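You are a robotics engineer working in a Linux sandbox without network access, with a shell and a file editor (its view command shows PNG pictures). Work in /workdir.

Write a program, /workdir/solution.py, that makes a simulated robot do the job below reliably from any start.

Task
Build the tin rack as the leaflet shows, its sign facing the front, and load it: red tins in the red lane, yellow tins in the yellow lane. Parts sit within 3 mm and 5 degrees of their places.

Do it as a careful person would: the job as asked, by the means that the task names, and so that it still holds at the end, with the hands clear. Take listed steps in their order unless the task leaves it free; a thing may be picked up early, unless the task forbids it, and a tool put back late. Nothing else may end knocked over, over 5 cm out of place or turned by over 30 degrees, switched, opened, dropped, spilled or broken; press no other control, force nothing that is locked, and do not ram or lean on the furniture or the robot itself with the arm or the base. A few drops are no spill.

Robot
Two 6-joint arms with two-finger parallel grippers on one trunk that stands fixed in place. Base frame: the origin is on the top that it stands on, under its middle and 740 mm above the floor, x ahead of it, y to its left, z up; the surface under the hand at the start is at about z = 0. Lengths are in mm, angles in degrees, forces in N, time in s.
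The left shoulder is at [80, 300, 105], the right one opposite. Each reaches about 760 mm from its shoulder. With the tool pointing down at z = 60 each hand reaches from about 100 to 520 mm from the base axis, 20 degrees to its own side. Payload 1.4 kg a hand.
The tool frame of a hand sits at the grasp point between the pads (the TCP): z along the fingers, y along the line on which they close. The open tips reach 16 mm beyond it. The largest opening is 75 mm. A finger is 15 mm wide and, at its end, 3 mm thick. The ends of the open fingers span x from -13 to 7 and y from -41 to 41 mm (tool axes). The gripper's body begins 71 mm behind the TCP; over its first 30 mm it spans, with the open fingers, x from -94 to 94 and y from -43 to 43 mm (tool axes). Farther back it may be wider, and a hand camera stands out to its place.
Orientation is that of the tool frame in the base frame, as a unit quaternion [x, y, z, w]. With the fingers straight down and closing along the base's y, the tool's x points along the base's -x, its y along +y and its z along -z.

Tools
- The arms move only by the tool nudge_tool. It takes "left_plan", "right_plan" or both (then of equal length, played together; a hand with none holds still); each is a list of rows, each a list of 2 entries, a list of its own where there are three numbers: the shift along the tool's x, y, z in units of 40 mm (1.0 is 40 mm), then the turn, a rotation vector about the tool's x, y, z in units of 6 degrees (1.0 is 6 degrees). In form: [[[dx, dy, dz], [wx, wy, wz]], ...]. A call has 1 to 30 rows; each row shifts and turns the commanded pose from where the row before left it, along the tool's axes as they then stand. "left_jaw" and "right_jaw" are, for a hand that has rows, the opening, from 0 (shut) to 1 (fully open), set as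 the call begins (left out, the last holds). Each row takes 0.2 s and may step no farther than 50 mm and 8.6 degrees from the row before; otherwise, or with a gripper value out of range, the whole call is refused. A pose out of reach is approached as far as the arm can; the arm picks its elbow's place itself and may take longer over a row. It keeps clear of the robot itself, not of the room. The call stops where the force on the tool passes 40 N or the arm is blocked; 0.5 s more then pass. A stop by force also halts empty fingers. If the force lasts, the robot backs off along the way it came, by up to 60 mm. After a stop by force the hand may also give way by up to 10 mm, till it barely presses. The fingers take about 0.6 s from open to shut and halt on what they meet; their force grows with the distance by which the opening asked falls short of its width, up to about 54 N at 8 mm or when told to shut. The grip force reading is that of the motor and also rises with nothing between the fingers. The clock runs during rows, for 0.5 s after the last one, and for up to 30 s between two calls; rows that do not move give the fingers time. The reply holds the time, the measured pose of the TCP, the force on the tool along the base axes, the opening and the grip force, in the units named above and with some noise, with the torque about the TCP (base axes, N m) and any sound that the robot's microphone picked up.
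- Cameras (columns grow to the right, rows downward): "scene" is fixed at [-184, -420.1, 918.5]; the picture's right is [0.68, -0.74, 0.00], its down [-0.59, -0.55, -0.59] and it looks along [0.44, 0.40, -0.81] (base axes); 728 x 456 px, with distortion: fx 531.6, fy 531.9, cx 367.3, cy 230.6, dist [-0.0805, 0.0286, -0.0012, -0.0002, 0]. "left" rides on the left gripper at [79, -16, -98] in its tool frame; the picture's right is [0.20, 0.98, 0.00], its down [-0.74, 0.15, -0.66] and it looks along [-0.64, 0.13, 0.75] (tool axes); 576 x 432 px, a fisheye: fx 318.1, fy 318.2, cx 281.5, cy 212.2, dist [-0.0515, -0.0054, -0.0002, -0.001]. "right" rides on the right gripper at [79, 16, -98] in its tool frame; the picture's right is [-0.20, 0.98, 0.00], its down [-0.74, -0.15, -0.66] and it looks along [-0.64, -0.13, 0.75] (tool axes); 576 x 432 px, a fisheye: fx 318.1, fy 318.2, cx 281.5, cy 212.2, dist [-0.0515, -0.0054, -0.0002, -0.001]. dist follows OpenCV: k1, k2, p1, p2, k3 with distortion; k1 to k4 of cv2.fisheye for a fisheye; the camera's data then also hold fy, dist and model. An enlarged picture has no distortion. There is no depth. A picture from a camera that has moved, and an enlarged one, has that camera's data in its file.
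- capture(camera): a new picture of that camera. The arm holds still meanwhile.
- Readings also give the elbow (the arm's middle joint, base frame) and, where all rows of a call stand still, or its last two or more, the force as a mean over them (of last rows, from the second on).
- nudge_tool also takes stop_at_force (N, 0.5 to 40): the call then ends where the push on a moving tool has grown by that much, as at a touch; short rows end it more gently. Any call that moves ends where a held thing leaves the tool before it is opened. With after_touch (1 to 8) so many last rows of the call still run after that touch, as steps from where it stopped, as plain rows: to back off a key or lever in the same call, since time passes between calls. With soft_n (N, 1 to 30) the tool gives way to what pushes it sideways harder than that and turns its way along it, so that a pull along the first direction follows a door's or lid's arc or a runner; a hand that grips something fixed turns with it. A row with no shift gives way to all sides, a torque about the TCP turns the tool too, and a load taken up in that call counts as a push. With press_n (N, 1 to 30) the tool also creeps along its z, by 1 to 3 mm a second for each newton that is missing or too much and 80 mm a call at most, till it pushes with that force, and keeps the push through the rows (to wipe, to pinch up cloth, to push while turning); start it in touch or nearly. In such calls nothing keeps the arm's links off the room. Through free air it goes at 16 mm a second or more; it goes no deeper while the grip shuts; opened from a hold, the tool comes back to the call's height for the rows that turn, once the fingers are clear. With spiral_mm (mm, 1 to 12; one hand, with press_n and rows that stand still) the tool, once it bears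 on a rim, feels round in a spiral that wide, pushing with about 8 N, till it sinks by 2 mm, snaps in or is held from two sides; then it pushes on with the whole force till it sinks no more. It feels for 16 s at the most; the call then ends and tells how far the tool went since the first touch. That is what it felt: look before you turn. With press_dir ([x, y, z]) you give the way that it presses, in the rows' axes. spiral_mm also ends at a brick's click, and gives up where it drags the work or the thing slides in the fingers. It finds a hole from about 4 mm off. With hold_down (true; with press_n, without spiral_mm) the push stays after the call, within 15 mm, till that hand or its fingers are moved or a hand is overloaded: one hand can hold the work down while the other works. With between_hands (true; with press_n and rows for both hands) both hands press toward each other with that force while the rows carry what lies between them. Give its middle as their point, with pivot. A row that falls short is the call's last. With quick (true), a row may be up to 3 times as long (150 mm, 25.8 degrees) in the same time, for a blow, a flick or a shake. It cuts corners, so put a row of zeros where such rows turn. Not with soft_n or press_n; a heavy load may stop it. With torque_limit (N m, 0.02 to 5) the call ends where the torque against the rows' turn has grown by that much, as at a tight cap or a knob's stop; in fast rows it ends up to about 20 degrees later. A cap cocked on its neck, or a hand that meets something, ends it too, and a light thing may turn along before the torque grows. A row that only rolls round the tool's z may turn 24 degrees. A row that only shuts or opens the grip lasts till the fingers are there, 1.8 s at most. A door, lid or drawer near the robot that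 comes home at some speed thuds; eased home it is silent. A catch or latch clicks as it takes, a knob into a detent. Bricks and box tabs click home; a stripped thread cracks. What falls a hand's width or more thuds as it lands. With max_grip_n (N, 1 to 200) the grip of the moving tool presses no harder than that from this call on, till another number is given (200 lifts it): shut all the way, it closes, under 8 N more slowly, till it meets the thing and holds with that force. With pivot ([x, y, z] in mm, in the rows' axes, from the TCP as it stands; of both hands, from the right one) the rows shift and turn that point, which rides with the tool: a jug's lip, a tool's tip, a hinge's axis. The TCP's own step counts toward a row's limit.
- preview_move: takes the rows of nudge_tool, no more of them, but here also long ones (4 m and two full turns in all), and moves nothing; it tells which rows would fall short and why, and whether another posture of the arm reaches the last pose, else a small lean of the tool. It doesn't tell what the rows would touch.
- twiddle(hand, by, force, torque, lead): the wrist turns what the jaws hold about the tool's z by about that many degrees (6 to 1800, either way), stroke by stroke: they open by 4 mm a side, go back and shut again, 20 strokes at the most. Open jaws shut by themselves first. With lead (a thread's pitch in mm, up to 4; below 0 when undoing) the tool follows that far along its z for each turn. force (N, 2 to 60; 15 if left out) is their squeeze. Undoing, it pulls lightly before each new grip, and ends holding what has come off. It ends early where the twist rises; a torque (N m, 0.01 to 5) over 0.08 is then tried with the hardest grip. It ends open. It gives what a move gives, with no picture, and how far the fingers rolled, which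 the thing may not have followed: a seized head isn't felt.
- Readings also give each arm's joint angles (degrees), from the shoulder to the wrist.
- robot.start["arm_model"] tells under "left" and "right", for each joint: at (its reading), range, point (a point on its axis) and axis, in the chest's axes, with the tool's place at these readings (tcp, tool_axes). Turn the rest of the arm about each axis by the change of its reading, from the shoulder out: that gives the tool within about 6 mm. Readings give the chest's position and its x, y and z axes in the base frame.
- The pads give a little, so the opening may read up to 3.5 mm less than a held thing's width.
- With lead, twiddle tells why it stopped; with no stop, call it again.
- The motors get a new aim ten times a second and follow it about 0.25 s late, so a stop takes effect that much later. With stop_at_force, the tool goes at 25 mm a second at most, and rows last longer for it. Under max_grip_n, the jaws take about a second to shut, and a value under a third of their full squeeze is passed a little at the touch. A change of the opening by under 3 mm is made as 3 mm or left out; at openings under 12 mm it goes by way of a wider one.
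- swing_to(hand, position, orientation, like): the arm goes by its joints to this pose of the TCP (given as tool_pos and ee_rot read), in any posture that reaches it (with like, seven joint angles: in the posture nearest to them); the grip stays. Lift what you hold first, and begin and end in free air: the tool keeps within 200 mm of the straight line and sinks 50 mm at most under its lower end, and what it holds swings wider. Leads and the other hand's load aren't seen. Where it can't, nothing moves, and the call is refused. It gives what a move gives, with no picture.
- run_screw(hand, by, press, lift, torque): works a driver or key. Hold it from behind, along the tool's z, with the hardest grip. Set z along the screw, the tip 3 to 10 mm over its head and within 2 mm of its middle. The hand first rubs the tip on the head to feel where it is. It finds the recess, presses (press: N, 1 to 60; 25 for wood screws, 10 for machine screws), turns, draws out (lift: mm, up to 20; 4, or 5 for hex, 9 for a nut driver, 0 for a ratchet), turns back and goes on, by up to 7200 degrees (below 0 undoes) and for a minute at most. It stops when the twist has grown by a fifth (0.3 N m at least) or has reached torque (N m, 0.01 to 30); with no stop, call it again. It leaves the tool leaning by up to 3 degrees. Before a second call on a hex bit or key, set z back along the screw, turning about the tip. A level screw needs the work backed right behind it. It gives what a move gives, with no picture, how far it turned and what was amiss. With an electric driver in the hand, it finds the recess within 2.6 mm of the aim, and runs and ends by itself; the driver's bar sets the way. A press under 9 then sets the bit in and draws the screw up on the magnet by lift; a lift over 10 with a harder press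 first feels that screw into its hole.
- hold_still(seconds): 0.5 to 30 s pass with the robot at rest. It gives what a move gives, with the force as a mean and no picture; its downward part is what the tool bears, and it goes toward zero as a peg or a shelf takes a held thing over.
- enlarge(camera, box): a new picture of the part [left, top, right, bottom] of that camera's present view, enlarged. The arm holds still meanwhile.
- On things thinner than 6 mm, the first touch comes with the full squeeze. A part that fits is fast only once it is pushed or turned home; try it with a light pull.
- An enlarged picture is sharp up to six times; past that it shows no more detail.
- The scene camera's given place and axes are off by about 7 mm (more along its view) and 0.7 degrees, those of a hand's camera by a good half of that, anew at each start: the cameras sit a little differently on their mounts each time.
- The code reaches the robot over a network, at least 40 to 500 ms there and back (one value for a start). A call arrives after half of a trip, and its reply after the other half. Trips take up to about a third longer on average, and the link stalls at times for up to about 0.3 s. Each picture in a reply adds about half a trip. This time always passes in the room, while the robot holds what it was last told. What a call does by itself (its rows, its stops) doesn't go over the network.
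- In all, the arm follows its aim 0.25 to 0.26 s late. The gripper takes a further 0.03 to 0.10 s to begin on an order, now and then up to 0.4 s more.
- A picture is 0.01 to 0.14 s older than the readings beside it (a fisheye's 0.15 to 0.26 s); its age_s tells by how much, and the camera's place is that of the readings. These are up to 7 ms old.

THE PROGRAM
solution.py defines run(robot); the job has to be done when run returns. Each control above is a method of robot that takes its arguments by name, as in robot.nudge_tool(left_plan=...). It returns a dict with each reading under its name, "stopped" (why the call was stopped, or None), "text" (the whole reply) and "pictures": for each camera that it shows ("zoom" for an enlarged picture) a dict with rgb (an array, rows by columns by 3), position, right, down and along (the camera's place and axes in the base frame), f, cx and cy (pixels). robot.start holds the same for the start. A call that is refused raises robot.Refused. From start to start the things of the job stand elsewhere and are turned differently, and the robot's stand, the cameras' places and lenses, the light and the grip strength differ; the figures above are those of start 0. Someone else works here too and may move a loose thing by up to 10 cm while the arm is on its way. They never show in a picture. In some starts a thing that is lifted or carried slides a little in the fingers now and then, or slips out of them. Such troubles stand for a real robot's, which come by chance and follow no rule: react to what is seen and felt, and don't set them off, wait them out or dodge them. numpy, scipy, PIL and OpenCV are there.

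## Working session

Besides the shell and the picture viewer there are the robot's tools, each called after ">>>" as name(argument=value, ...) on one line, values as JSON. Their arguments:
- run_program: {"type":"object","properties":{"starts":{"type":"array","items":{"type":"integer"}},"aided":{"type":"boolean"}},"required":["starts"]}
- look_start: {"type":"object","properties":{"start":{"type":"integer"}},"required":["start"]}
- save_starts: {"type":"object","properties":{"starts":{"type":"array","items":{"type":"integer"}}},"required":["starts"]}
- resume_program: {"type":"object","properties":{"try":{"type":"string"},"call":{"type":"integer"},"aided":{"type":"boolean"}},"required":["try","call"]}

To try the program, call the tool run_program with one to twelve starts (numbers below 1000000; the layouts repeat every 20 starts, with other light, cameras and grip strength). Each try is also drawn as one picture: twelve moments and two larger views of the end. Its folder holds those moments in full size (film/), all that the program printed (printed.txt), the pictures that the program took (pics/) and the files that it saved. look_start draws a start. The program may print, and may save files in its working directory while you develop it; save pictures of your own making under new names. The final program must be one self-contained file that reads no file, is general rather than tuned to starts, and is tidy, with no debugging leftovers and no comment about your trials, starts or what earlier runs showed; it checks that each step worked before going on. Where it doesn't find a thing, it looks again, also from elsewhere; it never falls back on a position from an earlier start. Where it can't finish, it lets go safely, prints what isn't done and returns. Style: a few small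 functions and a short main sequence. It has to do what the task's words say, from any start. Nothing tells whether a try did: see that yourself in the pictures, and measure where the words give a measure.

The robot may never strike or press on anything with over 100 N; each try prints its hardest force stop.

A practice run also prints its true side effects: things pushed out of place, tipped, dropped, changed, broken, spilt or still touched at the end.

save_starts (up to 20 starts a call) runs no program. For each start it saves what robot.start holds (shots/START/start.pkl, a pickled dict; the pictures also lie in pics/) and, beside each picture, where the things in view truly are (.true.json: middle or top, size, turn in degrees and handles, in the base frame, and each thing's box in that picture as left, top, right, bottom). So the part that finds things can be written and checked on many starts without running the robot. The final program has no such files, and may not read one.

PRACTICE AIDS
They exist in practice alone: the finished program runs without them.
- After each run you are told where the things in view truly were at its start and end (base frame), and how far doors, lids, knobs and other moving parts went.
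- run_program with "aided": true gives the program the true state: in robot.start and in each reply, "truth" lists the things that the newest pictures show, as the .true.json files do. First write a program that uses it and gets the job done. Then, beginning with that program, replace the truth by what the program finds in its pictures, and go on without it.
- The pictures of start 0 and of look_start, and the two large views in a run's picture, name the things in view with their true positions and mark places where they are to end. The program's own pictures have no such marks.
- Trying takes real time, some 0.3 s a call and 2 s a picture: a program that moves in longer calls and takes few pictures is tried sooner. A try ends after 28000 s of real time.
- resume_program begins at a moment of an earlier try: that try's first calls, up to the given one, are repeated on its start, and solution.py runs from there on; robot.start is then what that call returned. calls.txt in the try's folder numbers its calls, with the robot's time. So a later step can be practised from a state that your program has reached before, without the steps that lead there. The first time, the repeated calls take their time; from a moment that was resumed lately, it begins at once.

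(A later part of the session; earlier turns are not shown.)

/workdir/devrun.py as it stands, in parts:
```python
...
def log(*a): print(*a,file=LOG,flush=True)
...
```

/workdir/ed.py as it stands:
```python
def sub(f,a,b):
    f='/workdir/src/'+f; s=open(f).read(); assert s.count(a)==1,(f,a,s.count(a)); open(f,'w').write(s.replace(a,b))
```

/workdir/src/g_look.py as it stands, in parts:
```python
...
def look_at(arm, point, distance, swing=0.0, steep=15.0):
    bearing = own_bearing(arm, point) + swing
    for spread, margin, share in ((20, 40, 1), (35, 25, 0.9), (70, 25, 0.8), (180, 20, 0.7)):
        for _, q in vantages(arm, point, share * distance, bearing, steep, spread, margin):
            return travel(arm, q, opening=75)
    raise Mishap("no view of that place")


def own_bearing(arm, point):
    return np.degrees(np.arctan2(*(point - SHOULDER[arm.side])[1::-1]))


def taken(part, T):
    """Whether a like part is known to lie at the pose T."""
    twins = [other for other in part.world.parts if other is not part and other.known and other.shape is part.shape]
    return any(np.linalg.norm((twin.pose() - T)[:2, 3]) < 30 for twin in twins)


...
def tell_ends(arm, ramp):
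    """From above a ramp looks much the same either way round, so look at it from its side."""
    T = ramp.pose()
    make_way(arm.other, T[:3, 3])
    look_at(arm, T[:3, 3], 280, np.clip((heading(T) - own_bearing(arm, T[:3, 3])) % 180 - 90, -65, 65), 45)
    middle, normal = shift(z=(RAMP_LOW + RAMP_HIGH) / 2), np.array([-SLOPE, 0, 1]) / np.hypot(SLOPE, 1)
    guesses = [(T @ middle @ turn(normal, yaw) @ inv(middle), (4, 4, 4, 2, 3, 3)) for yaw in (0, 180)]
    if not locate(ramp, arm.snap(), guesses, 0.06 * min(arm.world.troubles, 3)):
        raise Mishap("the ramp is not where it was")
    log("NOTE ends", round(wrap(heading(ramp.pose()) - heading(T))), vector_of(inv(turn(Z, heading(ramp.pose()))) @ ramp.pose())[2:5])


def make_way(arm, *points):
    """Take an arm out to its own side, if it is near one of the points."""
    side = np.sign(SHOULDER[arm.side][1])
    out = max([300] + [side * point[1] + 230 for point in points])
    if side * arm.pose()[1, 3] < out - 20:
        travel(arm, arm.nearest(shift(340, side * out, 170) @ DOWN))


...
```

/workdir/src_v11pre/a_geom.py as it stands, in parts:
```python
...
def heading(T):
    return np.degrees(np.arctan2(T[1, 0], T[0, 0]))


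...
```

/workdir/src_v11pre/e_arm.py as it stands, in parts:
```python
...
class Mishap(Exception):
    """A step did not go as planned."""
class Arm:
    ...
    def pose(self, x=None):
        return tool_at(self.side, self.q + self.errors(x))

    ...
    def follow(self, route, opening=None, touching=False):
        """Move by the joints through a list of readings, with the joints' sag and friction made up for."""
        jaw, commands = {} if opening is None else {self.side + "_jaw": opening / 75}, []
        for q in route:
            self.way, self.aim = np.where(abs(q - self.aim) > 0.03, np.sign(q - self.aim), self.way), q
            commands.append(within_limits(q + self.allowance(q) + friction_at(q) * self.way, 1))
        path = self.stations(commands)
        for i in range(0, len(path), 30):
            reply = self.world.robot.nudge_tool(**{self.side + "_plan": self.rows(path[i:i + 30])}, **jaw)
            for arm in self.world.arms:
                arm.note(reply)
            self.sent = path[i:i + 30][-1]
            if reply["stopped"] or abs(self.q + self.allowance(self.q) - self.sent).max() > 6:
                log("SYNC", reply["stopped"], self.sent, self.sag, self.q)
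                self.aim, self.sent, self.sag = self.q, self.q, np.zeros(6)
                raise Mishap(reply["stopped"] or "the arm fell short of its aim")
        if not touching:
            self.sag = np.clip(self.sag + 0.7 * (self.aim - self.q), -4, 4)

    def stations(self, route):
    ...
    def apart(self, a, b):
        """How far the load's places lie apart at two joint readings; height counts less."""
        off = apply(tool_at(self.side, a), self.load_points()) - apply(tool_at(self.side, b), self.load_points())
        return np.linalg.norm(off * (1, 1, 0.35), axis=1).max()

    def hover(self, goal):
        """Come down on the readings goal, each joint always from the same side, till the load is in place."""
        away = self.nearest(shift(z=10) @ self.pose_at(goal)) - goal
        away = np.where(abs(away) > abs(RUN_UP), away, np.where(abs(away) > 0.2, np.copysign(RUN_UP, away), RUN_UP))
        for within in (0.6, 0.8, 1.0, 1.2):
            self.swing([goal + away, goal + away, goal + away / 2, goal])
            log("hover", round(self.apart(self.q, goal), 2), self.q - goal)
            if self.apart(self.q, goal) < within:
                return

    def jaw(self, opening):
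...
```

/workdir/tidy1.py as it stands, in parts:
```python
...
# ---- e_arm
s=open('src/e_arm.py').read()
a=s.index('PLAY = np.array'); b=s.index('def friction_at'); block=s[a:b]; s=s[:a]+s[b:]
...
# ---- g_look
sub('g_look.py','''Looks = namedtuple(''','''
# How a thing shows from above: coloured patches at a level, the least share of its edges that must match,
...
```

```bash
cd /workdir; cat src/h_grip.py
```

```text
# ---------------------------------------------------------------- taking and placing

UPRIGHT = [np.eye(4)]
LEANING = [shift(z=17) @ turn(X, lean) @ shift(z=abs(lean) / 4 - 17) for lean in (0, -8, 8, -16, 16)]
ROLLED = [turn(Z, yaw) @ turn(X, roll) for yaw in (0, 180) for roll in range(-30, 31, 10)]

# Where along a part the fingers may go, how high their tips stay and which turns of the part serve as well;
# how high it may stand and still count as in; how far its leading corner is tilted, sunk and pushed along.
Handling = namedtuple("Handling", "offsets tips twins slack dip bite push")
HANDLING = {WALL: Handling((5, -10, 20), 25, UPRIGHT, 4, 3, 7.5, 4),
            RAMP: Handling((12, 25, 0), 8.5, LEANING, 3, 0, 5, 0),
            BAR: Handling((-36, -26, -16, 16, 26, 36), 15, TWO_WAYS, 5, 0, 8, 0),
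            SIGN: Handling((-36, -26, -16, 16, 26, 36), 15, UPRIGHT, 4, 5, 8.6, 4.5),
            **{tin: Handling((0, -6, 6, -12, 12), -17, ROLLED, 14, 12, 8, 5.5) for tin in TINS.values()}}
SLID, CREPT = [(5, 0, 10, 0, 4, 0), (10, 0, 15, 0, 20, 0)], [(2.5, 0, 1.5, 0, 5, 0)]
PECKS = [(0, 0), (0, 0), (-1.2, -0.8), (1.2, 0.8), (-1.2, 0.8), (1.2, -0.8), (0, 0)]
STRIDE, SUNK = 4, 10

# A pose in the base's frame where a part may be let go, how deep it lies, and which end goes in first.
Seat = namedtuple("Seat", "pose cost depth end", defaults=(0, 1))
Grip = namedtuple("Grip", "ease arm twin tool seat")


def ease_of(obstacles, T, points, rise):
    """From 0 (just possible) to 1, how well the tool can be at T, rise from there and move along its fingers."""
    room = lambda U: room_of(obstacles.arm.joints(U))
    free = (min(room(T), room(shift(z=rise) @ T), room(T @ shift(z=-55)) + 15) - 3) / 8
    if free < 0:
        return free
    return min(free, (min(obstacles.gap(T @ shift(z=-back), points) for back in (0, 20, 45)) - 0.5) / 4, 1)


def best_seat(obstacles, part, tool, seats):
    """How easy the easiest of the seats is with the tool at this pose on the part, and that seat."""
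    points, base = hand_shape(part.shape.thickness + 4.5).rim, part.world.base.pose()
    return max(((ease_of(obstacles, base @ seat.pose @ tool, points, seat.depth + 7) - seat.cost, seat)
                for seat in seats), key=first)


def grips(arm, part, seats):
    """Merits and grips that suit both where the part is and one of its seats. After a mishap they vary a little."""
    how, points = HANDLING[part.shape], hand_shape(part.shape.thickness + 18).rim
    here, there = Obstacles(arm, [arm.other]), Obstacles(arm, [arm.other, part])
    rng, variety = np.random.default_rng(arm.world.troubles), 0.07 * min(arm.world.troubles, 3)
    awkward = lambda twin: abs(twin[1, 2]) * (2 if part.shape is RAMP else 0.5)
    for x, tilt, side in product(how.offsets, range(-50, 51, 5), (0, 180)):
        height = how.tips + 16 * np.cos(np.radians(tilt)) + (how.tips > 0) * 7 * abs(np.sin(np.radians(tilt)))
        tool = shift(x, 0, height) @ turn(Z, side) @ DOWN @ turn(Y, tilt)
        ease, twin = max(((ease_of(here, part.pose() @ twin @ tool, points, 12) - awkward(twin), twin)
                          for twin in how.twins), key=first)
        if ease > -0.5:
            other, seat = best_seat(there, part, tool, seats)
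            cost = abs(tilt) / 100 + abs(x - max(how.offsets[0], 0)) / 100 + variety * rng.random()
            cost += (part.shape in (BAR, SIGN)) * inv(tool)[0, 3] / 300
            yield min(ease, other) + 0.2 * (ease + other) - cost, Grip(min(ease, other), arm, twin, tool, seat)


def choose_grip(arm, part, seats):
    """The best grip of this arm or, where that is poor, of the other one."""
    options = list(grips(arm, part, seats))
    if not options or max(options, key=first)[1].ease < 0.2:
        options += [(merit - 0.2, grip) for merit, grip in grips(arm.other, part, seats)]
    grip = max(options, key=first, default=(0, None))[1]
    if grip is None or grip.ease < -0.5:
        raise Mishap(f"there is no way to grip the {part.shape.name}")
    log("grip", part.shape.name, round(grip.ease, 2), grip.tool[:3, 3], grip.tool[:3, 2], grip.twin[1, :3], vector_of(grip.seat.pose), grip.arm.side)
    return grip


def held_grip(part, seats):
    """The grip that a hand has on the part now, with the seat that suits it best."""
    arm, tool = part.parent, inv(part.pose()) @ part.parent.pose()
    ease, seat = best_seat(Obstacles(arm, [arm.other]), part, tool, seats)
    return Grip(ease + seat.cost, arm, np.eye(4), tool, seat)


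def check_grip(arm, part):
    """The fingers' opening tells whether the part is still between them."""
    if abs(arm.opening + 1 - part.shape.thickness) > 2.6 or arm.opening < 0.8:
        if part.parent is arm:
            part.put(part.pose(), (3, 3, 8, 3, 3, 3))
        part.known = False
        arm.jaw(min(part.shape.thickness + 22, 73))
        raise Mishap(f"the {part.shape.name} is not between the fingers")


def release(arm, opening):
    arm.jaw(opening)
    arm.line(arm.pose() @ shift(z=-55))


def approach(part, grip):
    """Bring the open fingers round the part, looking on the way in that it is still there."""
    world, arm = part.world, grip.arm
    goal = lambda back: part.pose() @ grip.twin @ grip.tool @ shift(z=-back)
    travel(arm, arm.nearest(goal(60)), opening=min(part.shape.thickness + 22, 73))
    doubts, sure = [] if part.parent is world.kit else [NUDGED], 0.8 - 0.1 * min(world.troubles, 2)
    part.doubt((4 if part.shape.round else 1.5, 1.5, 0.5, 0, 0, 0.5))
    for back, least in ((22, 0.6), (0, 0.5)):
        picture = arm.snap()
        if not (world.see(part, picture, least=least, doubts=doubts) or world.see(part, picture, sure=sure)):
            part.known = False
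            raise Mishap(f"the {part.shape.name} is not where it was")
        arm.line(goal(back), 12)


def shut_on(arm, part):
    """Shut the fingers on a part. Where they meet the rails that it stands in instead, try a little higher."""
    arm.jaw(0)
    for _ in range(3):
        if part.parent is arm.world.kit and arm.opening > part.shape.thickness + 8:
            arm.jaw(part.shape.thickness + 22)
            arm.line(shift(z=3.5) @ arm.pose())
            arm.jaw(0)
    check_grip(arm, part)


def draw_out(arm, part):
    """Draw a gripped plate up out of the rails of the parts board, or leave it there if it sticks."""
    start = arm.pose()
    arm.line(shift(z=22) @ start, 12, touching=True)
    log("rise", (arm.pose() - start)[:3, 3])
    if arm.pose()[2, 3] < start[2, 3] + 12:
        arm.line(start, 12, touching=True)
        release(arm, part.shape.thickness + 16)
        arm.world.kit.doubt(ON_TABLE)
        part.known = False
        raise Mishap(f"the {part.shape.name} sticks in its rails")


def pick(part, grip, lift=50):
    """Take the part and lift it clear."""
    arm = grip.arm
    approach(part, grip)
    shut_on(arm, part)
    start = arm.pose()
    off = vector_of(inv(part.pose() @ grip.twin @ grip.tool) @ start) * (1, 0, 1, 0, 1, 0)
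    if part.parent is part.world.kit:
        draw_out(arm, part)
    part.origin = start, part.pose(), part.parent
    part.put(arm.pose() @ inv(grip.tool @ pose_of(off)), (2, 0.6, 2, 0.7, 1.5, 0.7), arm)
    arm.line(shift(z=lift) @ start, 12)
    check_grip(arm, part)


def blur_of(lens, camera, shape, T, solids):
    """How unsure, in mm, a picture from that camera pose would leave a shape at T."""
    M = inv(camera) @ T
    others = [(inv(camera) @ U, planes, margin) for U, planes, margin in solids if planes is not shape.solids[0]]
    edges = seen_edges(lens, shape, M, others)
    J = edge_motion(lens, M, edges)[3] * np.linalg.norm(M[:3, 3]) / 300 if len(edges) else np.zeros((0, 6))
    return np.sqrt(np.trace(inv(J.T @ J + 0.1 * np.eye(6))))


def view_cost(part, grip, T):
    """A function that tells how poorly the free arm, at given joint readings, would watch the part held at T."""
    world, arm, eye, hand = part.world, grip.arm, grip.arm.other, hand_shape(part.shape.thickness)
    working, berth = limbs(arm.side, joints_for(arm.side, T @ grip.tool)[0]), 60 + 20 * min(world.troubles, 3)
    others = [other for other in world.parts if other.known and other is not part]
    solids = [(other.pose(), planes, 0.0) for other in others for planes in other.shape.solids]
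    solids += [(T @ grip.tool, planes, 1.5) for planes in hand.solids]
    solids += [(np.eye(4), planes, 0.0) for planes in working]
    ends = [np.vstack([apply(shift(z=z) @ U @ grip.tool, hand.rim) for z in (0, 70)])
            for U in (T, part.pose() @ grip.twin)]
    busy = [hull(np.vstack(ends))] + [hull(points) for points in ends] + working

    def cost(q):
        pose = eye.pose_at(q)
        gaps = [(apply(pose, eye.shape.rim) @ planes[:, :3].T + planes[:, 3]).max(1).min() for planes in busy]
        if min(gaps[1:]) < berth:
            return 99 + berth - min(gaps[1:])
        hiding = solids + [(pose, planes, 1.5) for planes in hand_shape(75).solids]
        blur = sum(blur_of(eye.lens, pose @ eye.mount, shape, U, hiding)
                   for shape, U in ((part.shape, T), (BASE, world.base.pose())))
        stale = world.troubles > 0 and np.linalg.norm((pose @ eye.mount - eye.camera())[:3, 3]) < 80
        sight = (inv(T) @ pose @ eye.mount)[:3, 3]
        behind = (part.shape is SIGN) * max(0, 0.26 + sight[1] / np.linalg.norm(sight))
        return np.log(blur) + max(0, 100 - gaps[0]) / 40 + 0.5 * stale + 3 * behind

    return cost


def watch(part, grip):
    """Bring the free hand out of the way, to where its camera will best see the rack and the part over its seat."""
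    eye, base = grip.arm.other, part.world.base.pose()
    T = shift(z=grip.seat.depth / 2) @ base @ grip.seat.pose
    if part.shape.round:
        return make_way(eye, T[:3, 3], part.pose()[:3, 3])
    point, cost = apply(base, (0, 0, 45)), view_cost(part, grip, T)
    options = [(cost(eye.q) - 0.15, eye.q)]
    for good, distance, aside in ((0.9, 390, 10), (1.7, 460, 10), (2, 420, 28), (2.3, 480, 28)):
        if min(options, key=first)[0] > good:
            views = list(vantages(eye, point, distance, own_bearing(eye, point), 45, 55, 40, aside))
            options += [(cost(q) + extra / 10 + (aside - 10) / 80, q) for extra, q in views[::len(views) // 70 + 1]]
    best = min(options, key=first)[1]
    log("watch", round(np.exp(min(options, key=first)[0]), 2), best)
    if best is not eye.q:
        travel(eye, best, opening=75)


def built(world, *shapes):
    return [part for part in world.base.contents if part.shape in shapes]


def overlook(eye, part, own=False):
    """A picture of the rack and a part, by the hand that handles it or the watching one. It tells where the rack is."""
    world, base = eye.world, eye.world.base
    picture = eye.snap(None if own else np.vstack([base.points(), part.points()]))
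    doubts = [] if own or part.shape is SIGN else [(3, 3, 0, 0, 0, 2)]
    seen = [world.see(base, picture, least=0.75 if own else 0.6, doubts=doubts)]
    if part.shape.round or part.shape is BAR or not (own or seen[0]):
        marks = built(world, WALL, BAR) if part.shape.round else built(world, WALL)
        seen += [world.see(mark, picture, least=0.7, sure=0.85) for mark in marks if mark is not part]
    if not any(seen) and own == part.shape.round:
        base.known = False
        raise Mishap("the rack is not where it was")
    return picture


def behold(arm, part, doubts):
    """Measure a part against the rack: a tin by the arm's own camera, other parts by both arms' cameras."""
    eyes = (arm,) if part.shape.round else (arm.other, arm)
    return arm.world.see(part, *[overlook(eye, part, eye is arm) for eye in eyes], doubts=doubts)


def check_held(arm, part, face_on=False):
    """Measure how a part sits in the fingers. The sign, seen edge-on, isn't believed to have slid far."""
    check_grip(arm, part)
    part.doubt((1, 0, 1, 0, 0.7, 0))
    if not behold(arm, part, SLID if face_on or part.shape is not SIGN else CREPT):
        raise Mishap(f"the {part.shape.name} in the hand can't be made out")


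def target(part, seat):
    """The seat's pose in the robot's frame; that of a bar or a tin is moved over as far as the walls lean."""
    base = part.world.base.pose()
    tops = [apply(inv(base) @ wall.pose(), (seat.pose[1, 3] - WALL_Y, 0, LOW))[0] for wall in built(part.world, WALL)]
    lean = np.mean(tops) if part.shape is BAR else np.median(tops) if part.shape.round else 0
    return base @ shift(lean) @ seat.pose


def misfit(part, T):
    """How far any point of the part is from where it would be at the pose T: across, and upward."""
    off = part.points() - apply(T, part.shape.rim)
    return np.linalg.norm(off[:, :2], axis=1).max(), off[:, 2].max()


def show_face(arm, sign, seat):
    """Measure the held sign high over its seat, turned toward the watching camera."""
    shown = shift(z=90) @ target(sign, seat) @ turn(Z, np.copysign(32, SHOULDER[arm.side][1]))
    travel(arm, arm.nearest(shown @ inv(sign.pose()) @ arm.pose()), 35)
    check_held(arm, sign, face_on=True)


def way_down(arm, part, seat, offset=(0, 0), clearance=6):
    """Joint readings that take the held part from over its seat to a little below it.

    One corner dips in first and is pushed to its end of the seat; then the part is levelled.
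    """
    how, rim, T = HANDLING[part.shape], part.shape.rim, target(part, seat) @ shift(*offset)
    corner = shift(*T[:3, 3]) @ turn(Z, heading(T)) @ shift(*rim[np.argmax(rim @ (seat.end, 0, -10))] * (1, 0, 1))
    tool, inside = inv(corner) @ T @ inv(part.pose()) @ arm.pose(), max(seat.depth - how.bite, 0)
    dip, push, level = seat.end * how.dip, seat.end * how.push, inside if inside > 1 or not seat.depth else -1.5
    short = -5.5 * np.sign(push)
    stages = np.array([(short, seat.depth + clearance, dip), (short, inside, dip), (push, inside, dip),
                       (push, level, 0), (0, level, 0), (0, -1.5, 0)])
    way = [stages[0]]
    for stage in stages[1:]:
        way += list(np.linspace(way[-1], stage, STRIDE * int(abs(stage - way[-1]).max() / 14.4 + 0.99) + 1)[1:])
    return [arm.nearest(corner @ shift(along, 0, height) @ turn(Y, tilt) @ tool) for along, height, tilt in way]


def line_up(arm, part, seat, offset):
    """Hover with the part just over its seat till the cameras agree. Gives the way down from there."""
    way = way_down(arm, part, seat, offset)
    for _ in range(3):
        arm.hover(way[0])
        check_held(arm, part)
        better = way_down(arm, part, seat, offset)
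        change = arm.apart(arm.q, better[0])
        log("change", round(change, 2))
        if change < 0.9 and arm.apart(way[0], better[0]) < 1.2:
            return way
        way = better
        if change < 3:
            break
    arm.hover(way[0])
    return way


def lower(arm, way, trail=2.0):
    """Go down by stages, urging the shoulder on where it trails. Stop where the load is caught."""
    free = arm.upthrust
    for i in range(1, len(way), STRIDE):
        stage, urge = way[i:i + STRIDE], np.zeros(6)
        arm.swing(stage, touching=True)
        while arm.above(stage[-1]) > trail:
            log("lag", round(arm.above(stage[-1]), 1), round(arm.above(arm.aim), 1), round(arm.upthrust - free, 1))
            if arm.above(arm.aim) > 11 or arm.upthrust > free + 6:
                return
            urge[1] += 0.35
            arm.swing([stage[-1] + urge], touching=True)


def let_go(arm, part):
    part.put(part.pose(), (1.5, 1.5, 1.5, 1, 1, 0.7), None if part.shape is BASE else arm.world.base)
    release(arm, part.shape.thickness + (4.5 if part.shape.round else 10))


def put_back(arm):
    """Lower the load onto the place that it was taken from, and let go."""
    part, (tool, T, parent) = arm.load, arm.load.origin
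    sunk = max(0, apply(T, part.shape.rim)[:, 2].min() - apply(tool, arm.load_points())[:, 2].min())
    way = [arm.nearest(shift(z=height) @ tool) for height in np.arange(50 + sunk, -3, -2.5)]
    travel(arm, way[0], 35)
    arm.hover(way[0])
    lower(arm, way)
    part.put(T, (5, 2, 1, 1, 1, 2), parent)
    part.known = False
    arm.jaw(part.shape.thickness + 3)
    release(arm, part.shape.thickness + 12)


def insert(arm, part, seat):
    """Try the seat till the part is seen to be in, allowing for the arm's drift and aiming a little to each side."""
    slack, drift = HANDLING[part.shape].slack, np.zeros(2)
    for offset in PECKS:
        if held_grip(part, [seat]).ease < -0.8:
            raise Mishap(f"the {part.shape.name} has turned in the fingers")
        for wall in built(arm.world, WALL):
            wall.doubt((0, 0, 0, 0.4, 0, 0))
        way = line_up(arm, part, seat, offset - drift)
        log("entry", tuple((offset - drift).round(1).tolist()), vector_of(inv(shift(z=seat.depth) @ target(part, seat)) @ part.pose()), "lean", (inv(arm.world.base.pose() @ seat.pose) @ target(part, seat))[0, 3].round(1))
        lower(arm, way, max(2, slack / 2))
        log("felt", vector_of(inv(target(part, seat)) @ part.pose()), round(misfit(part, target(part, seat))[1], 1))
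        astray = (arm.pose() - arm.pose_at(min(way, key=partial(arm.apart, arm.q))))[:2, 3] @ part.pose()[:2, :2]
        drift = (drift + np.clip(astray, -3, 3)) / 2
        arm.world.base.doubt((0.5, 0.5, 0, 0, 0, 0.2))
        if misfit(part, target(part, seat))[1] < slack + 2:
            check_held(arm, part)
            log("seen", vector_of(inv(target(part, seat)) @ part.pose()), round(misfit(part, target(part, seat))[1], 1))
            if -SUNK < misfit(part, target(part, seat))[1] < slack:
                return
    raise Mishap(f"the {part.shape.name} doesn't go in")


def place(arm, part, seat):
    """Carry the held part to its seat, put it in and let go."""
    if part.shape is SIGN:
        show_face(arm, part, seat)
    over = lambda seat: way_down(arm, part, seat, clearance=25)[0]
    seat = max((seat._replace(end=end) for end in (1, -1)), key=lambda seat: room_of(over(seat)))
    travel(arm, over(seat), 35)
    check_held(arm, part)
    if seat.depth:
        insert(arm, part, seat)
    else:
        arm.swing(way_down(arm, part, seat)[:-STRIDE], touching=True)
    let_go(arm, part)
```

```bash
cd /workdir; D=$(ls -d runs/053_start152* | tail -1); grep -n "out of reach" $D/log.txt | head -3 | cut -c1-520; grep -n "out of reach" $D/log.txt | wc -l; n=$(grep -n "out of reach" $D/log.txt | head -1 | cut -d: -f1); sed -n "$((n-32)),$((n+6))p" $D/log.txt | sed 's/ s \[.*//; s/  */ /g' | cut -c1-190; for d in runs/05[123]*; do c=$(grep -c "out of reach" $d/log.txt 2>/dev/null); [ "$c" != "0" ] && echo $d $c; done
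```

```text
110:#71 140s r 5  p [306.4 168.4  74.5] f [-0. -5. -1.] q [  72   51   48   73  108 -109] g 33.3  right hand out of reach, approached as far as the arm can: row 1 (row 1: the arm would meet the other arm; short by 7.0 mm and 1.0 degrees)
112:#72 141s r 5  p [306.3 168.5  74.6] f [-1. -3. -2.] q [  72   51   48   73  108 -109] g 33.3  right hand out of reach, approached as far as the arm can: row 1 (row 1: the arm would meet the other arm; short by 26.0 mm and 4.0 degrees)
114:#73 142s r 5  p [306.3 168.5  74.7] f [-2. -4. -2.] q [  72   51   48   73  108 -109] g 33.3  right hand out of reach, approached as far as the arm can: row 1 (row 1: the arm would meet the other arm; short by 30.0 mm and 3.0 degrees)
112
 o018 r ramp 0.98/0.90/203 d [ 0.55 0.89 -0.33 1.1 -0.08 0.18]
 o018 r ramp 0.71/0.44/203 d [-0.33 -0.63 -0.23 -0.93 0.22 -0.08]
NOTE ends 0 [ 2.28 1.59 -0.06]
grip ramp 0.75 [12. 0. 25.93] [ 0.34 -0. -0.94] [0. 1. 0.] [-40. 5.5 16. 0. 0. 90. ] right
watch 7.85 [ 24.18 -28.37 115.4 78.17 -45.36 -107.02]
#56 112s l 30 {'left_jaw': 1.0} p [276.9 306.5 196.2] f [0. 0. 2.] q [ -24 -29 116 78 46 -100] g 74.9 
#57 113s l 2 {'left_jaw': 1.0} p [283.7 303.7 199.4] f [-1. 0. -0.] q [ -24 -28 116 78 45 -107] g 74.9 
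#59 116s r 8 {'right_jaw': 0.7} p [ 277.2 -390.8 80.3] f [-1. 2. 0.] q [-22 19 98 80 90 -3] g 56.1 
 o019 r ramp 0.99/0.88/139 d [ 3.29 -1.28 0.63 -0.08 -0.41 0.09]
#61 118s r 5 p [ 261.1 -385.1 45.5] f [ 2. -0. 1.] q [-22 19 108 73 90 -4] g 56.1 
 o020 r ramp 0.87/0.72/139 d [ 0.49 -0.12 -0.17 0.1 -0.11 -0.01]
#63 120s r 3 p [ 255.3 -383.8 24.8] f [1. 0. 1.] q [-22 19 112 67 90 -4] g 56.1 
#64 121s r 3 {'right_jaw': 0.0} p [ 255.4 -383. 24.5] f [-1. 1. 0.] q [-22 19 112 67 90 -4] g 33.3 
#65 123s r 6 p [ 258.2 -383.9 70.9] f [ 0. 1. -4.] q [-22 16 105 78 90 -4] g 33.3 
#67 131s r 30 p [343.9 115.8 92.9] f [-2. -6. -1.] q [ 66 46 52 76 106 -105] g 33.3 
#68 132s r 3 p [306.3 161.7 66.6] f [-2. -5. -1.] q [ 72 51 49 73 107 -108] g 33.3 
 o021 l base 0.94/0.62/517 d [-4.43 -2.22 -3.03 -0.6 0.18 0.19]
 o022 r base 0.99/0.85/401 d [-0.44 -0.44 3.51 0.3 -0.05 0.09]
 o023 l ramp 0.93/0.52/147 d [-0.02 -0.44 0.35 -0.5 -0.06 -0.13]
 o024 r ramp 0.65/0.31/84 d [-0.07 0.19 0.14 0.09 -0. 0.09]
 o025 l ramp 0.93/0.52/147 d [-0.04 -0.43 0.36 -0.49 -0.07 -0.12]
 o026 r ramp 0.67/0.31/84 d [-0.05 0.19 0.14 0.09 0.01 0.08]
doubt (5, 0, 10, 0, 4, 0) left 0.67 against 0.72 True
 o026 r ramp 0.82/0.35/84 d [-0.18 0.11 0.07 0.15 0.76 0.32]
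 o027 l ramp 0.86/0.48/147 d [-0.01 -0.03 0.37 0.31 -0.8 -0.19]
doubt (5, 0, 10, 0, 4, 0) right 0.7 against 0.72 True
 o027 l ramp 0.93/0.52/147 d [-0.04 -0.42 0.36 -0.5 -0.07 -0.12]
 o028 r ramp 0.65/0.31/84 d [-0.05 0.17 0.14 0.09 0.01 0.08]
doubt (10, 0, 15, 0, 20, 0) left 0.67 against 0.72 True
 o028 r ramp 0.82/0.35/84 d [-0.19 0.09 0.06 0.09 0.76 0.31]
 o029 l ramp 0.87/0.49/147 d [-0.02 -0.02 0.38 0.33 -0.81 -0.19]
doubt (10, 0, 15, 0, 20, 0) right 0.7 against 0.72 True
#71 140s r 5 p [306.4 168.4 74.5] f [-0. -5. -1.] q [ 72 51 48 73 108 -109] g 33.3 right hand out of reach, approached as far as the arm can: row 1 (row 1: the arm would meet the other arm; 
hover 7.34 [ 0.3 0.09 -4.4 4.4 -0.39 0.68]
#72 141s r 5 p [306.3 168.5 74.6] f [-1. -3. -2.] q [ 72 51 48 73 108 -109] g 33.3 right hand out of reach, approached as far as the arm can: row 1 (row 1: the arm would meet the other arm; 
hover 7.42 [ 0.32 0.12 -4.48 4.45 -0.39 0.66]
#73 142s r 5 p [306.3 168.5 74.7] f [-2. -4. -2.] q [ 72 51 48 73 108 -109] g 33.3 right hand out of reach, approached as far as the arm can: row 1 (row 1: the arm would meet the other arm; 
hover 7.46 [ 0.32 0.12 -4.51 4.47 -0.39 0.66]
#74 143s r 6 p [306.3 168.6 74.7] f [-0. -3. -1.] q [ 72 51 48 73 108 -109] g 33.3 right hand out of reach, approached as far as the arm can: row 1 (row 1: the arm would meet the other arm; 
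runs/052_start171 2
runs/053_start152 112
runs/053_start153 1
```

```bash
cd /workdir; grep -h "out of reach" runs/052_start171/log.txt runs/053_start153/log.txt | sed 's/  */ /g' | cut -c1-420; for d in runs/04[4-9]* runs/050*; do c=$(grep -c "out of reach" $d/log.txt 2>/dev/null); [ -n "$c" ] && [ "$c" != "0" ] && echo $d $c && grep "out of reach" $d/log.txt | head -2 | sed 's/  */ /g' | cut -c1-360; done; grep -c "PREVIEW" runs/053_start152/log.txt; D=runs/053_start152; grep -n "MISHAP\|watch\|checkpoint" $D/log.txt | head -20 | cut -c1-120
```

```text
#260 448s l 5 p [256.3 291.8 70.1] f [-0. -1. 2.] q [ 1 -30 139 47 89 0] g 28.2 left hand out of reach, approached as far as the arm can: row 3 (row 3: the arm would meet the robot's body; short by 4.0 mm and 0.0 degrees)
#262 449s l 3 p [256.9 292.7 69.6] f [ 0. -0. 0.] q [ 1 -29 139 46 89 0] g 28.2 left hand out of reach, approached as far as the arm can: row 1 (row 1: the arm would meet the robot's body; short by 20.0 mm and 0.0 degrees)
#517 760s l 13 {'left_jaw': 1.0} p [289.2 209.1 211.8] f [1. 0. 2.] q [ 22 -4 88 84 87 -14] g 74.6 left hand out of reach, approached as far as the arm can: row 6 (row 6: the arm would meet the other arm; short by 6.0 mm and 2.0 degrees)
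runs/049_start151 1
#302 549s l 5 p [251.7 292.5 78.3] f [ 0. -1. 2.] q [ 1 -31 138 49 88 0] g 28.1 left hand out of reach, approached as far as the arm can: row 3 (row 3: the arm would meet the robot's body; short by 9.0 mm and 0.0 degrees)
0
75:== checkpoint 0 call 51 real 242 {'nudg': 69, 'prev': 37, 'capt': 51}
82:watch 7.85 [  24.18  -28.37  115.4    78.17  -45.36 -107.02]
535:MISHAP the ramp doesn't go in
536:== checkpoint 0m1 call 231 real 733 {'nudg': 359, 'prev': 42, 'capt': 129, 'enla': 67}
539:MISHAP the arm fell short of its aim
540:== checkpoint 0m2 call 232 real 735 {'nudg': 362, 'prev': 42, 'capt': 129, 'enla': 67}
542:watch 1.6355325531038227e+50 [ 28.25 -10.55 103.35  77.69 -41.04 -89.14]
583:== checkpoint 1 call 254 real 800 {'nudg': 395, 'prev': 44, 'capt': 142, 'enla': 78}
591:watch 1.96 [ 28.64 -10.31 102.81  77.91 -41.33 -89.7 ]
613:watch 1.74 [ 28.59 -10.37 102.8   77.67 -41.16 -89.48]
673:== checkpoint 2 call 310 real 952 {'nudg': 490, 'prev': 51, 'capt': 167, 'enla': 93}
676:watch 1.7 [37.37 16.68 69.28 76.15 26.53 33.3 ]
730:== checkpoint 3 call 344 real 1038 {'nudg': 543, 'prev': 54, 'capt': 184, 'enla': 101}
733:watch 1.64 [40.07 -2.53 90.5  63.27 23.65 49.47]
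785:== checkpoint 4 call 377 real 1125 {'nudg': 596, 'prev': 56, 'capt': 199, 'enla': 112}
788:watch 2.41 [ 13.29 -11.35  97.93  76.66  40.49  49.41]
842:== checkpoint 5 call 411 real 1213 {'nudg': 651, 'prev': 59, 'capt': 214, 'enla': 122}
845:watch 3.05 [ 41.87 -24.29 109.88  46.23  27.42 -66.12]
916:== checkpoint 6 call 441 real 1300 {'nudg': 700, 'prev': 61, 'capt': 230, 'enla': 133}
919:watch 3.54 [ 30.43 -45.   127.07  57.02  35.51 -56.19]
```

```bash
cd /workdir; python3 - <<'E'
import glob,re
for d in sorted(glob.glob('runs/0[45][0-9]_*')):
    try: L=open(d+'/log.txt').read().split('\n')
    except: continue
    run=[];out=[]
    for l in L:
        if l.startswith('hover'): run.append(float(l.split()[1]))
        elif not l.startswith('#') and run:
            if run[-1]>2.0: out.append(run)
            run=[]
    if out: print(d,len(out),out[:3])
E
```

```text
runs/041_start73 2 [[3.22, 1.4, 2.57, 2.09], [2.88, 1.48, 1.47, 2.2]]
runs/041_start74 13 [[1.06, 1.68, 1.4, 2.03], [0.95, 1.11, 1.61, 2.38], [2.25, 1.55, 1.01, 2.82]]
runs/041_start76 8 [[2.95, 1.59, 2.13, 2.56], [1.8, 2.38, 2.78, 2.58], [2.85, 2.17, 2.06, 2.04]]
runs/041_start77 1 [[1.01, 3.0, 2.77, 2.4]]
runs/041_start78 1 [[1.98, 1.13, 1.63, 2.24]]
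runs/041_start79 3 [[3.77, 0.83, 3.13, 2.86], [3.16, 1.34, 1.98, 3.32], [3.77, 4.08, 1.56, 3.06]]
runs/041_start80 1 [[1.16, 1.16, 1.43, 2.44]]
runs/041_start87 9 [[0.94, 1.28, 2.04, 2.08], [3.22, 2.23, 2.75, 4.15], [0.61, 1.29, 1.51, 2.42]]
runs/041_start88 7 [[3.04, 2.15, 2.12, 3.78], [1.16, 0.87, 2.2, 2.49], [1.61, 2.17, 1.6, 2.7]]
runs/041_start89 6 [[6.6, 2.69, 1.59, 3.51], [2.86, 2.27, 1.71, 2.02], [3.43, 2.94, 2.12, 3.46]]
runs/041_start90 3 [[1.5, 1.01, 1.12, 2.16], [1.42, 0.81, 1.57, 2.03], [1.31, 1.41, 1.44, 2.5]]
runs/042_start90 7 [[1.36, 2.73, 1.64, 3.6], [1.39, 1.02, 1.72, 3.08], [1.55, 1.06, 2.33, 3.16]]
runs/043_start74 16 [[1.2, 1.52, 1.19, 2.65], [2.19, 1.57, 1.41, 2.54], [3.19, 1.86, 2.9, 2.44]]
runs/045_start74 5 [[2.12, 1.61, 1.46, 2.18], [0.89, 1.29, 2.64, 2.16], [2.14, 3.41, 1.66, 2.05]]
runs/046_start100 1 [[1.13, 0.83, 1.12, 2.31]]
runs/046_start110 2 [[2.46, 1.01, 1.07, 2.38], [1.43, 0.88, 2.17, 2.1]]
runs/046_start114 8 [[1.07, 1.11, 1.38, 3.69], [1.4, 2.55, 2.86, 2.27], [1.39, 1.21, 1.63, 2.72]]
runs/046_start117 1 [[1.39, 1.82, 1.41, 2.07]]
runs/046_start92 2 [[0.82, 1.48, 1.07, 2.01], [1.08, 1.47, 1.99, 2.43]]
runs/046_start94 6 [[2.83, 3.63, 3.57, 2.17], [3.5, 1.81, 1.44, 2.1], [3.9, 2.14, 2.35, 2.64]]
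runs/046_start96 2 [[5.21, 1.72, 1.26, 2.82], [1.28, 1.53, 1.27, 2.69]]
runs/046_start97 1 [[1.15, 1.28, 1.48, 2.67]]
runs/046_start98 1 [[1.43, 1.6, 1.26, 2.02]]
runs/048_start111 1 [[1.25, 1.28, 1.88, 2.02]]
runs/049_start115 4 [[1.44, 1.36, 1.07, 3.04], [2.23, 1.09, 2.51, 3.86], [2.38, 2.12, 2.02, 2.66]]
runs/049_start116 2 [[2.04, 1.33, 1.32, 2.45], [3.05, 2.35, 1.01, 2.53]]
runs/049_start118 4 [[0.96, 1.53, 1.16, 2.19], [1.87, 1.09, 2.5, 2.85], [0.8, 1.49, 1.63, 2.42]]
runs/049_start120 4 [[2.01, 0.95, 1.2, 2.34], [1.67, 2.09, 2.24, 2.23], [0.97, 1.25, 1.61, 2.32]]
runs/049_start121 1 [[3.72, 2.18, 1.66, 3.71]]
runs/049_start124 4 [[0.87, 1.59, 1.81, 2.56], [0.86, 1.61, 1.43, 2.15], [1.73, 2.13, 1.09, 2.12]]
runs/049_start127 2 [[0.84, 2.37, 1.75, 2.73], [1.05, 0.93, 1.37, 2.29]]
runs/049_start151 1 [[0.97, 1.19, 1.31, 2.06]]
runs/051_start126 1 [[1.47, 1.8, 1.26, 2.19]]
runs/051_start128 3 [[2.83, 1.1, 1.81, 2.53], [2.08, 1.75, 1.99, 2.45], [0.69, 3.43, 1.34, 2.63]]
runs/051_start129 3 [[1.31, 1.53, 2.27, 2.02], [0.79, 1.65, 1.96, 2.09], [1.7, 1.76, 1.66, 2.26]]
runs/051_start130 2 [[1.73, 0.9, 1.43, 2.02], [1.43, 1.48, 1.57, 2.7]]
runs/051_start132 2 [[0.71, 1.54, 1.15, 2.39], [4.22, 1.92, 3.03, 2.25]]
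runs/051_start133 5 [[3.03, 2.6, 1.51, 2.26], [2.15, 1.83, 1.99, 2.3], [2.17, 2.12, 1.27, 2.58]]
runs/051_start135 5 [[0.63, 1.3, 1.09, 3.91], [1.51, 2.21, 1.53, 2.05], [2.13, 1.28, 1.42, 2.3]]
runs/051_start136 3 [[1.37, 1.68, 1.54, 2.03], [2.06, 2.23, 1.3, 2.25], [1.94, 1.55, 1.32, 2.06]]
runs/051_start137 2 [[1.53, 1.66, 1.04, 2.11], [1.42, 1.06, 1.11, 2.28]]
runs/051_start138 3 [[1.37, 3.44, 2.19, 2.75], [1.24, 2.29, 2.07, 2.63], [0.74, 1.36, 1.71, 2.23]]
runs/052_start139 2 [[1.45, 1.48, 2.65, 2.29], [1.6, 2.35, 1.56, 2.28]]
runs/052_start140 2 [[2.2, 1.66, 1.34, 2.54], [3.55, 3.62, 2.38, 2.09]]
runs/052_start141 7 [[3.27, 1.82, 1.23, 2.61], [1.42, 1.93, 1.89, 2.61], [2.52, 3.13, 2.15, 2.02]]
runs/052_start142 1 [[1.87, 1.5, 2.25, 3.02]]
runs/052_start144 5 [[1.3, 1.24, 1.48, 3.16], [2.6, 3.14, 1.71, 3.14], [2.13, 1.08, 1.67, 2.15]]
runs/052_start145 1 [[2.3, 3.59, 1.25, 2.48]]
runs/052_start146 2 [[2.93, 2.31, 1.47, 2.88], [1.38, 1.05, 1.79, 2.02]]
runs/052_start147 2 [[0.81, 1.05, 1.12, 2.01], [1.61, 1.55, 2.12, 2.46]]
runs/052_start148 1 [[1.25, 2.34, 1.19, 2.62]]
runs/053_start152 30 [[7.34, 7.42, 7.46, 7.48], [7.65, 7.76, 7.79, 7.79], [8.0, 8.0, 8.11, 8.11]]
runs/053_start156 2 [[1.51, 1.62, 1.76, 2.22], [0.66, 0.82, 2.33, 2.29]]
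runs/053_start158 2 [[0.73, 1.75, 1.09, 2.62], [0.97, 1.64, 1.16, 2.7]]
runs/053_start159 1 [[1.77, 1.3, 1.1, 2.23]]
runs/053_start160 1 [[0.87, 1.83, 3.1, 2.23]]
runs/053_start163 5 [[1.63, 1.16, 1.5, 5.73], [2.13, 1.0, 1.26, 2.02], [2.85, 5.4, 2.34, 2.91]]
```

```bash
cd /workdir; python3 - <<'E'
from ed import sub
sub('e_arm.py','''                self.aim, self.sent, self.sag = self.q, self.q, np.zeros(6)
                raise Mishap(reply["stopped"] or "the arm fell short of its aim")
        if not touching:
            self.sag = np.clip(self.sag + 0.7 * (self.aim - self.q), -4, 4)
''','''                self.halt(reply["stopped"] or "the arm fell short of its aim")
        if not touching:
            self.sag = np.clip(self.sag + 0.7 * (self.aim - self.q), -4, 4)

    def halt(self, why):
        """Give up the aim: the command rests where the arm is."""
        self.aim, self.sent, self.sag = self.q, self.q, np.zeros(6)
        raise Mishap(why)
''')
sub('e_arm.py','''        for within in (0.6, 0.8, 1.0, 1.2):
            self.swing([goal + away, goal + away, goal + away / 2, goal])
            log("hover", round(self.apart(self.q, goal), 2), self.q - goal)
            if self.apart(self.q, goal) < within:
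                return
''','''        misses = []
        for within in (0.6, 0.8, 1.0, 1.2):
            self.swing([goal + away, goal + away, goal + away / 2, goal])
            log("hover", round(self.apart(self.q, goal), 2), self.q - goal)
            misses.append(self.apart(self.q, goal))
            if misses[-1] < within:
                return
        if min(misses) > 4.5:
            self.halt("the arm is kept from its aim")
''')
sub('g_look.py','''    T = ramp.pose()
    make_way(arm.other, T[:3, 3])
    look_at(arm, T[:3, 3], 280, np.clip((heading(T) - own_bearing(arm, T[:3, 3])) % 180 - 90, -65, 65), 45)
''','''    T, troubles = ramp.pose(), arm.world.troubles
    swing = np.clip((heading(T) - own_bearing(arm, T[:3, 3])) % 180 - 90, -65, 65)
    make_way(arm.other, T[:3, 3])
    look_at(arm, T[:3, 3], 280 + 30 * (troubles % 3), swing, 45 - 6 * (troubles % 3))
''')
sub('g_look.py','0.06 * min(arm.world.troubles, 3)):','0.06 * min(troubles, 3)):')
E
python3 build.py final; python3 lint.py; python3 build.py devrun.py; cat cfg.txt
timeout 300 python3 dry.py 14 2>&1 | tail -3
```

```text
unused global run
long refine_pose 27
long view_cost 26
long turning_way 26
1795 lines; >120: 0 >130: 0
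{}
The rack is built and loaded.
14 ok sim 669 calls 275 pics 155 cpu 34
```

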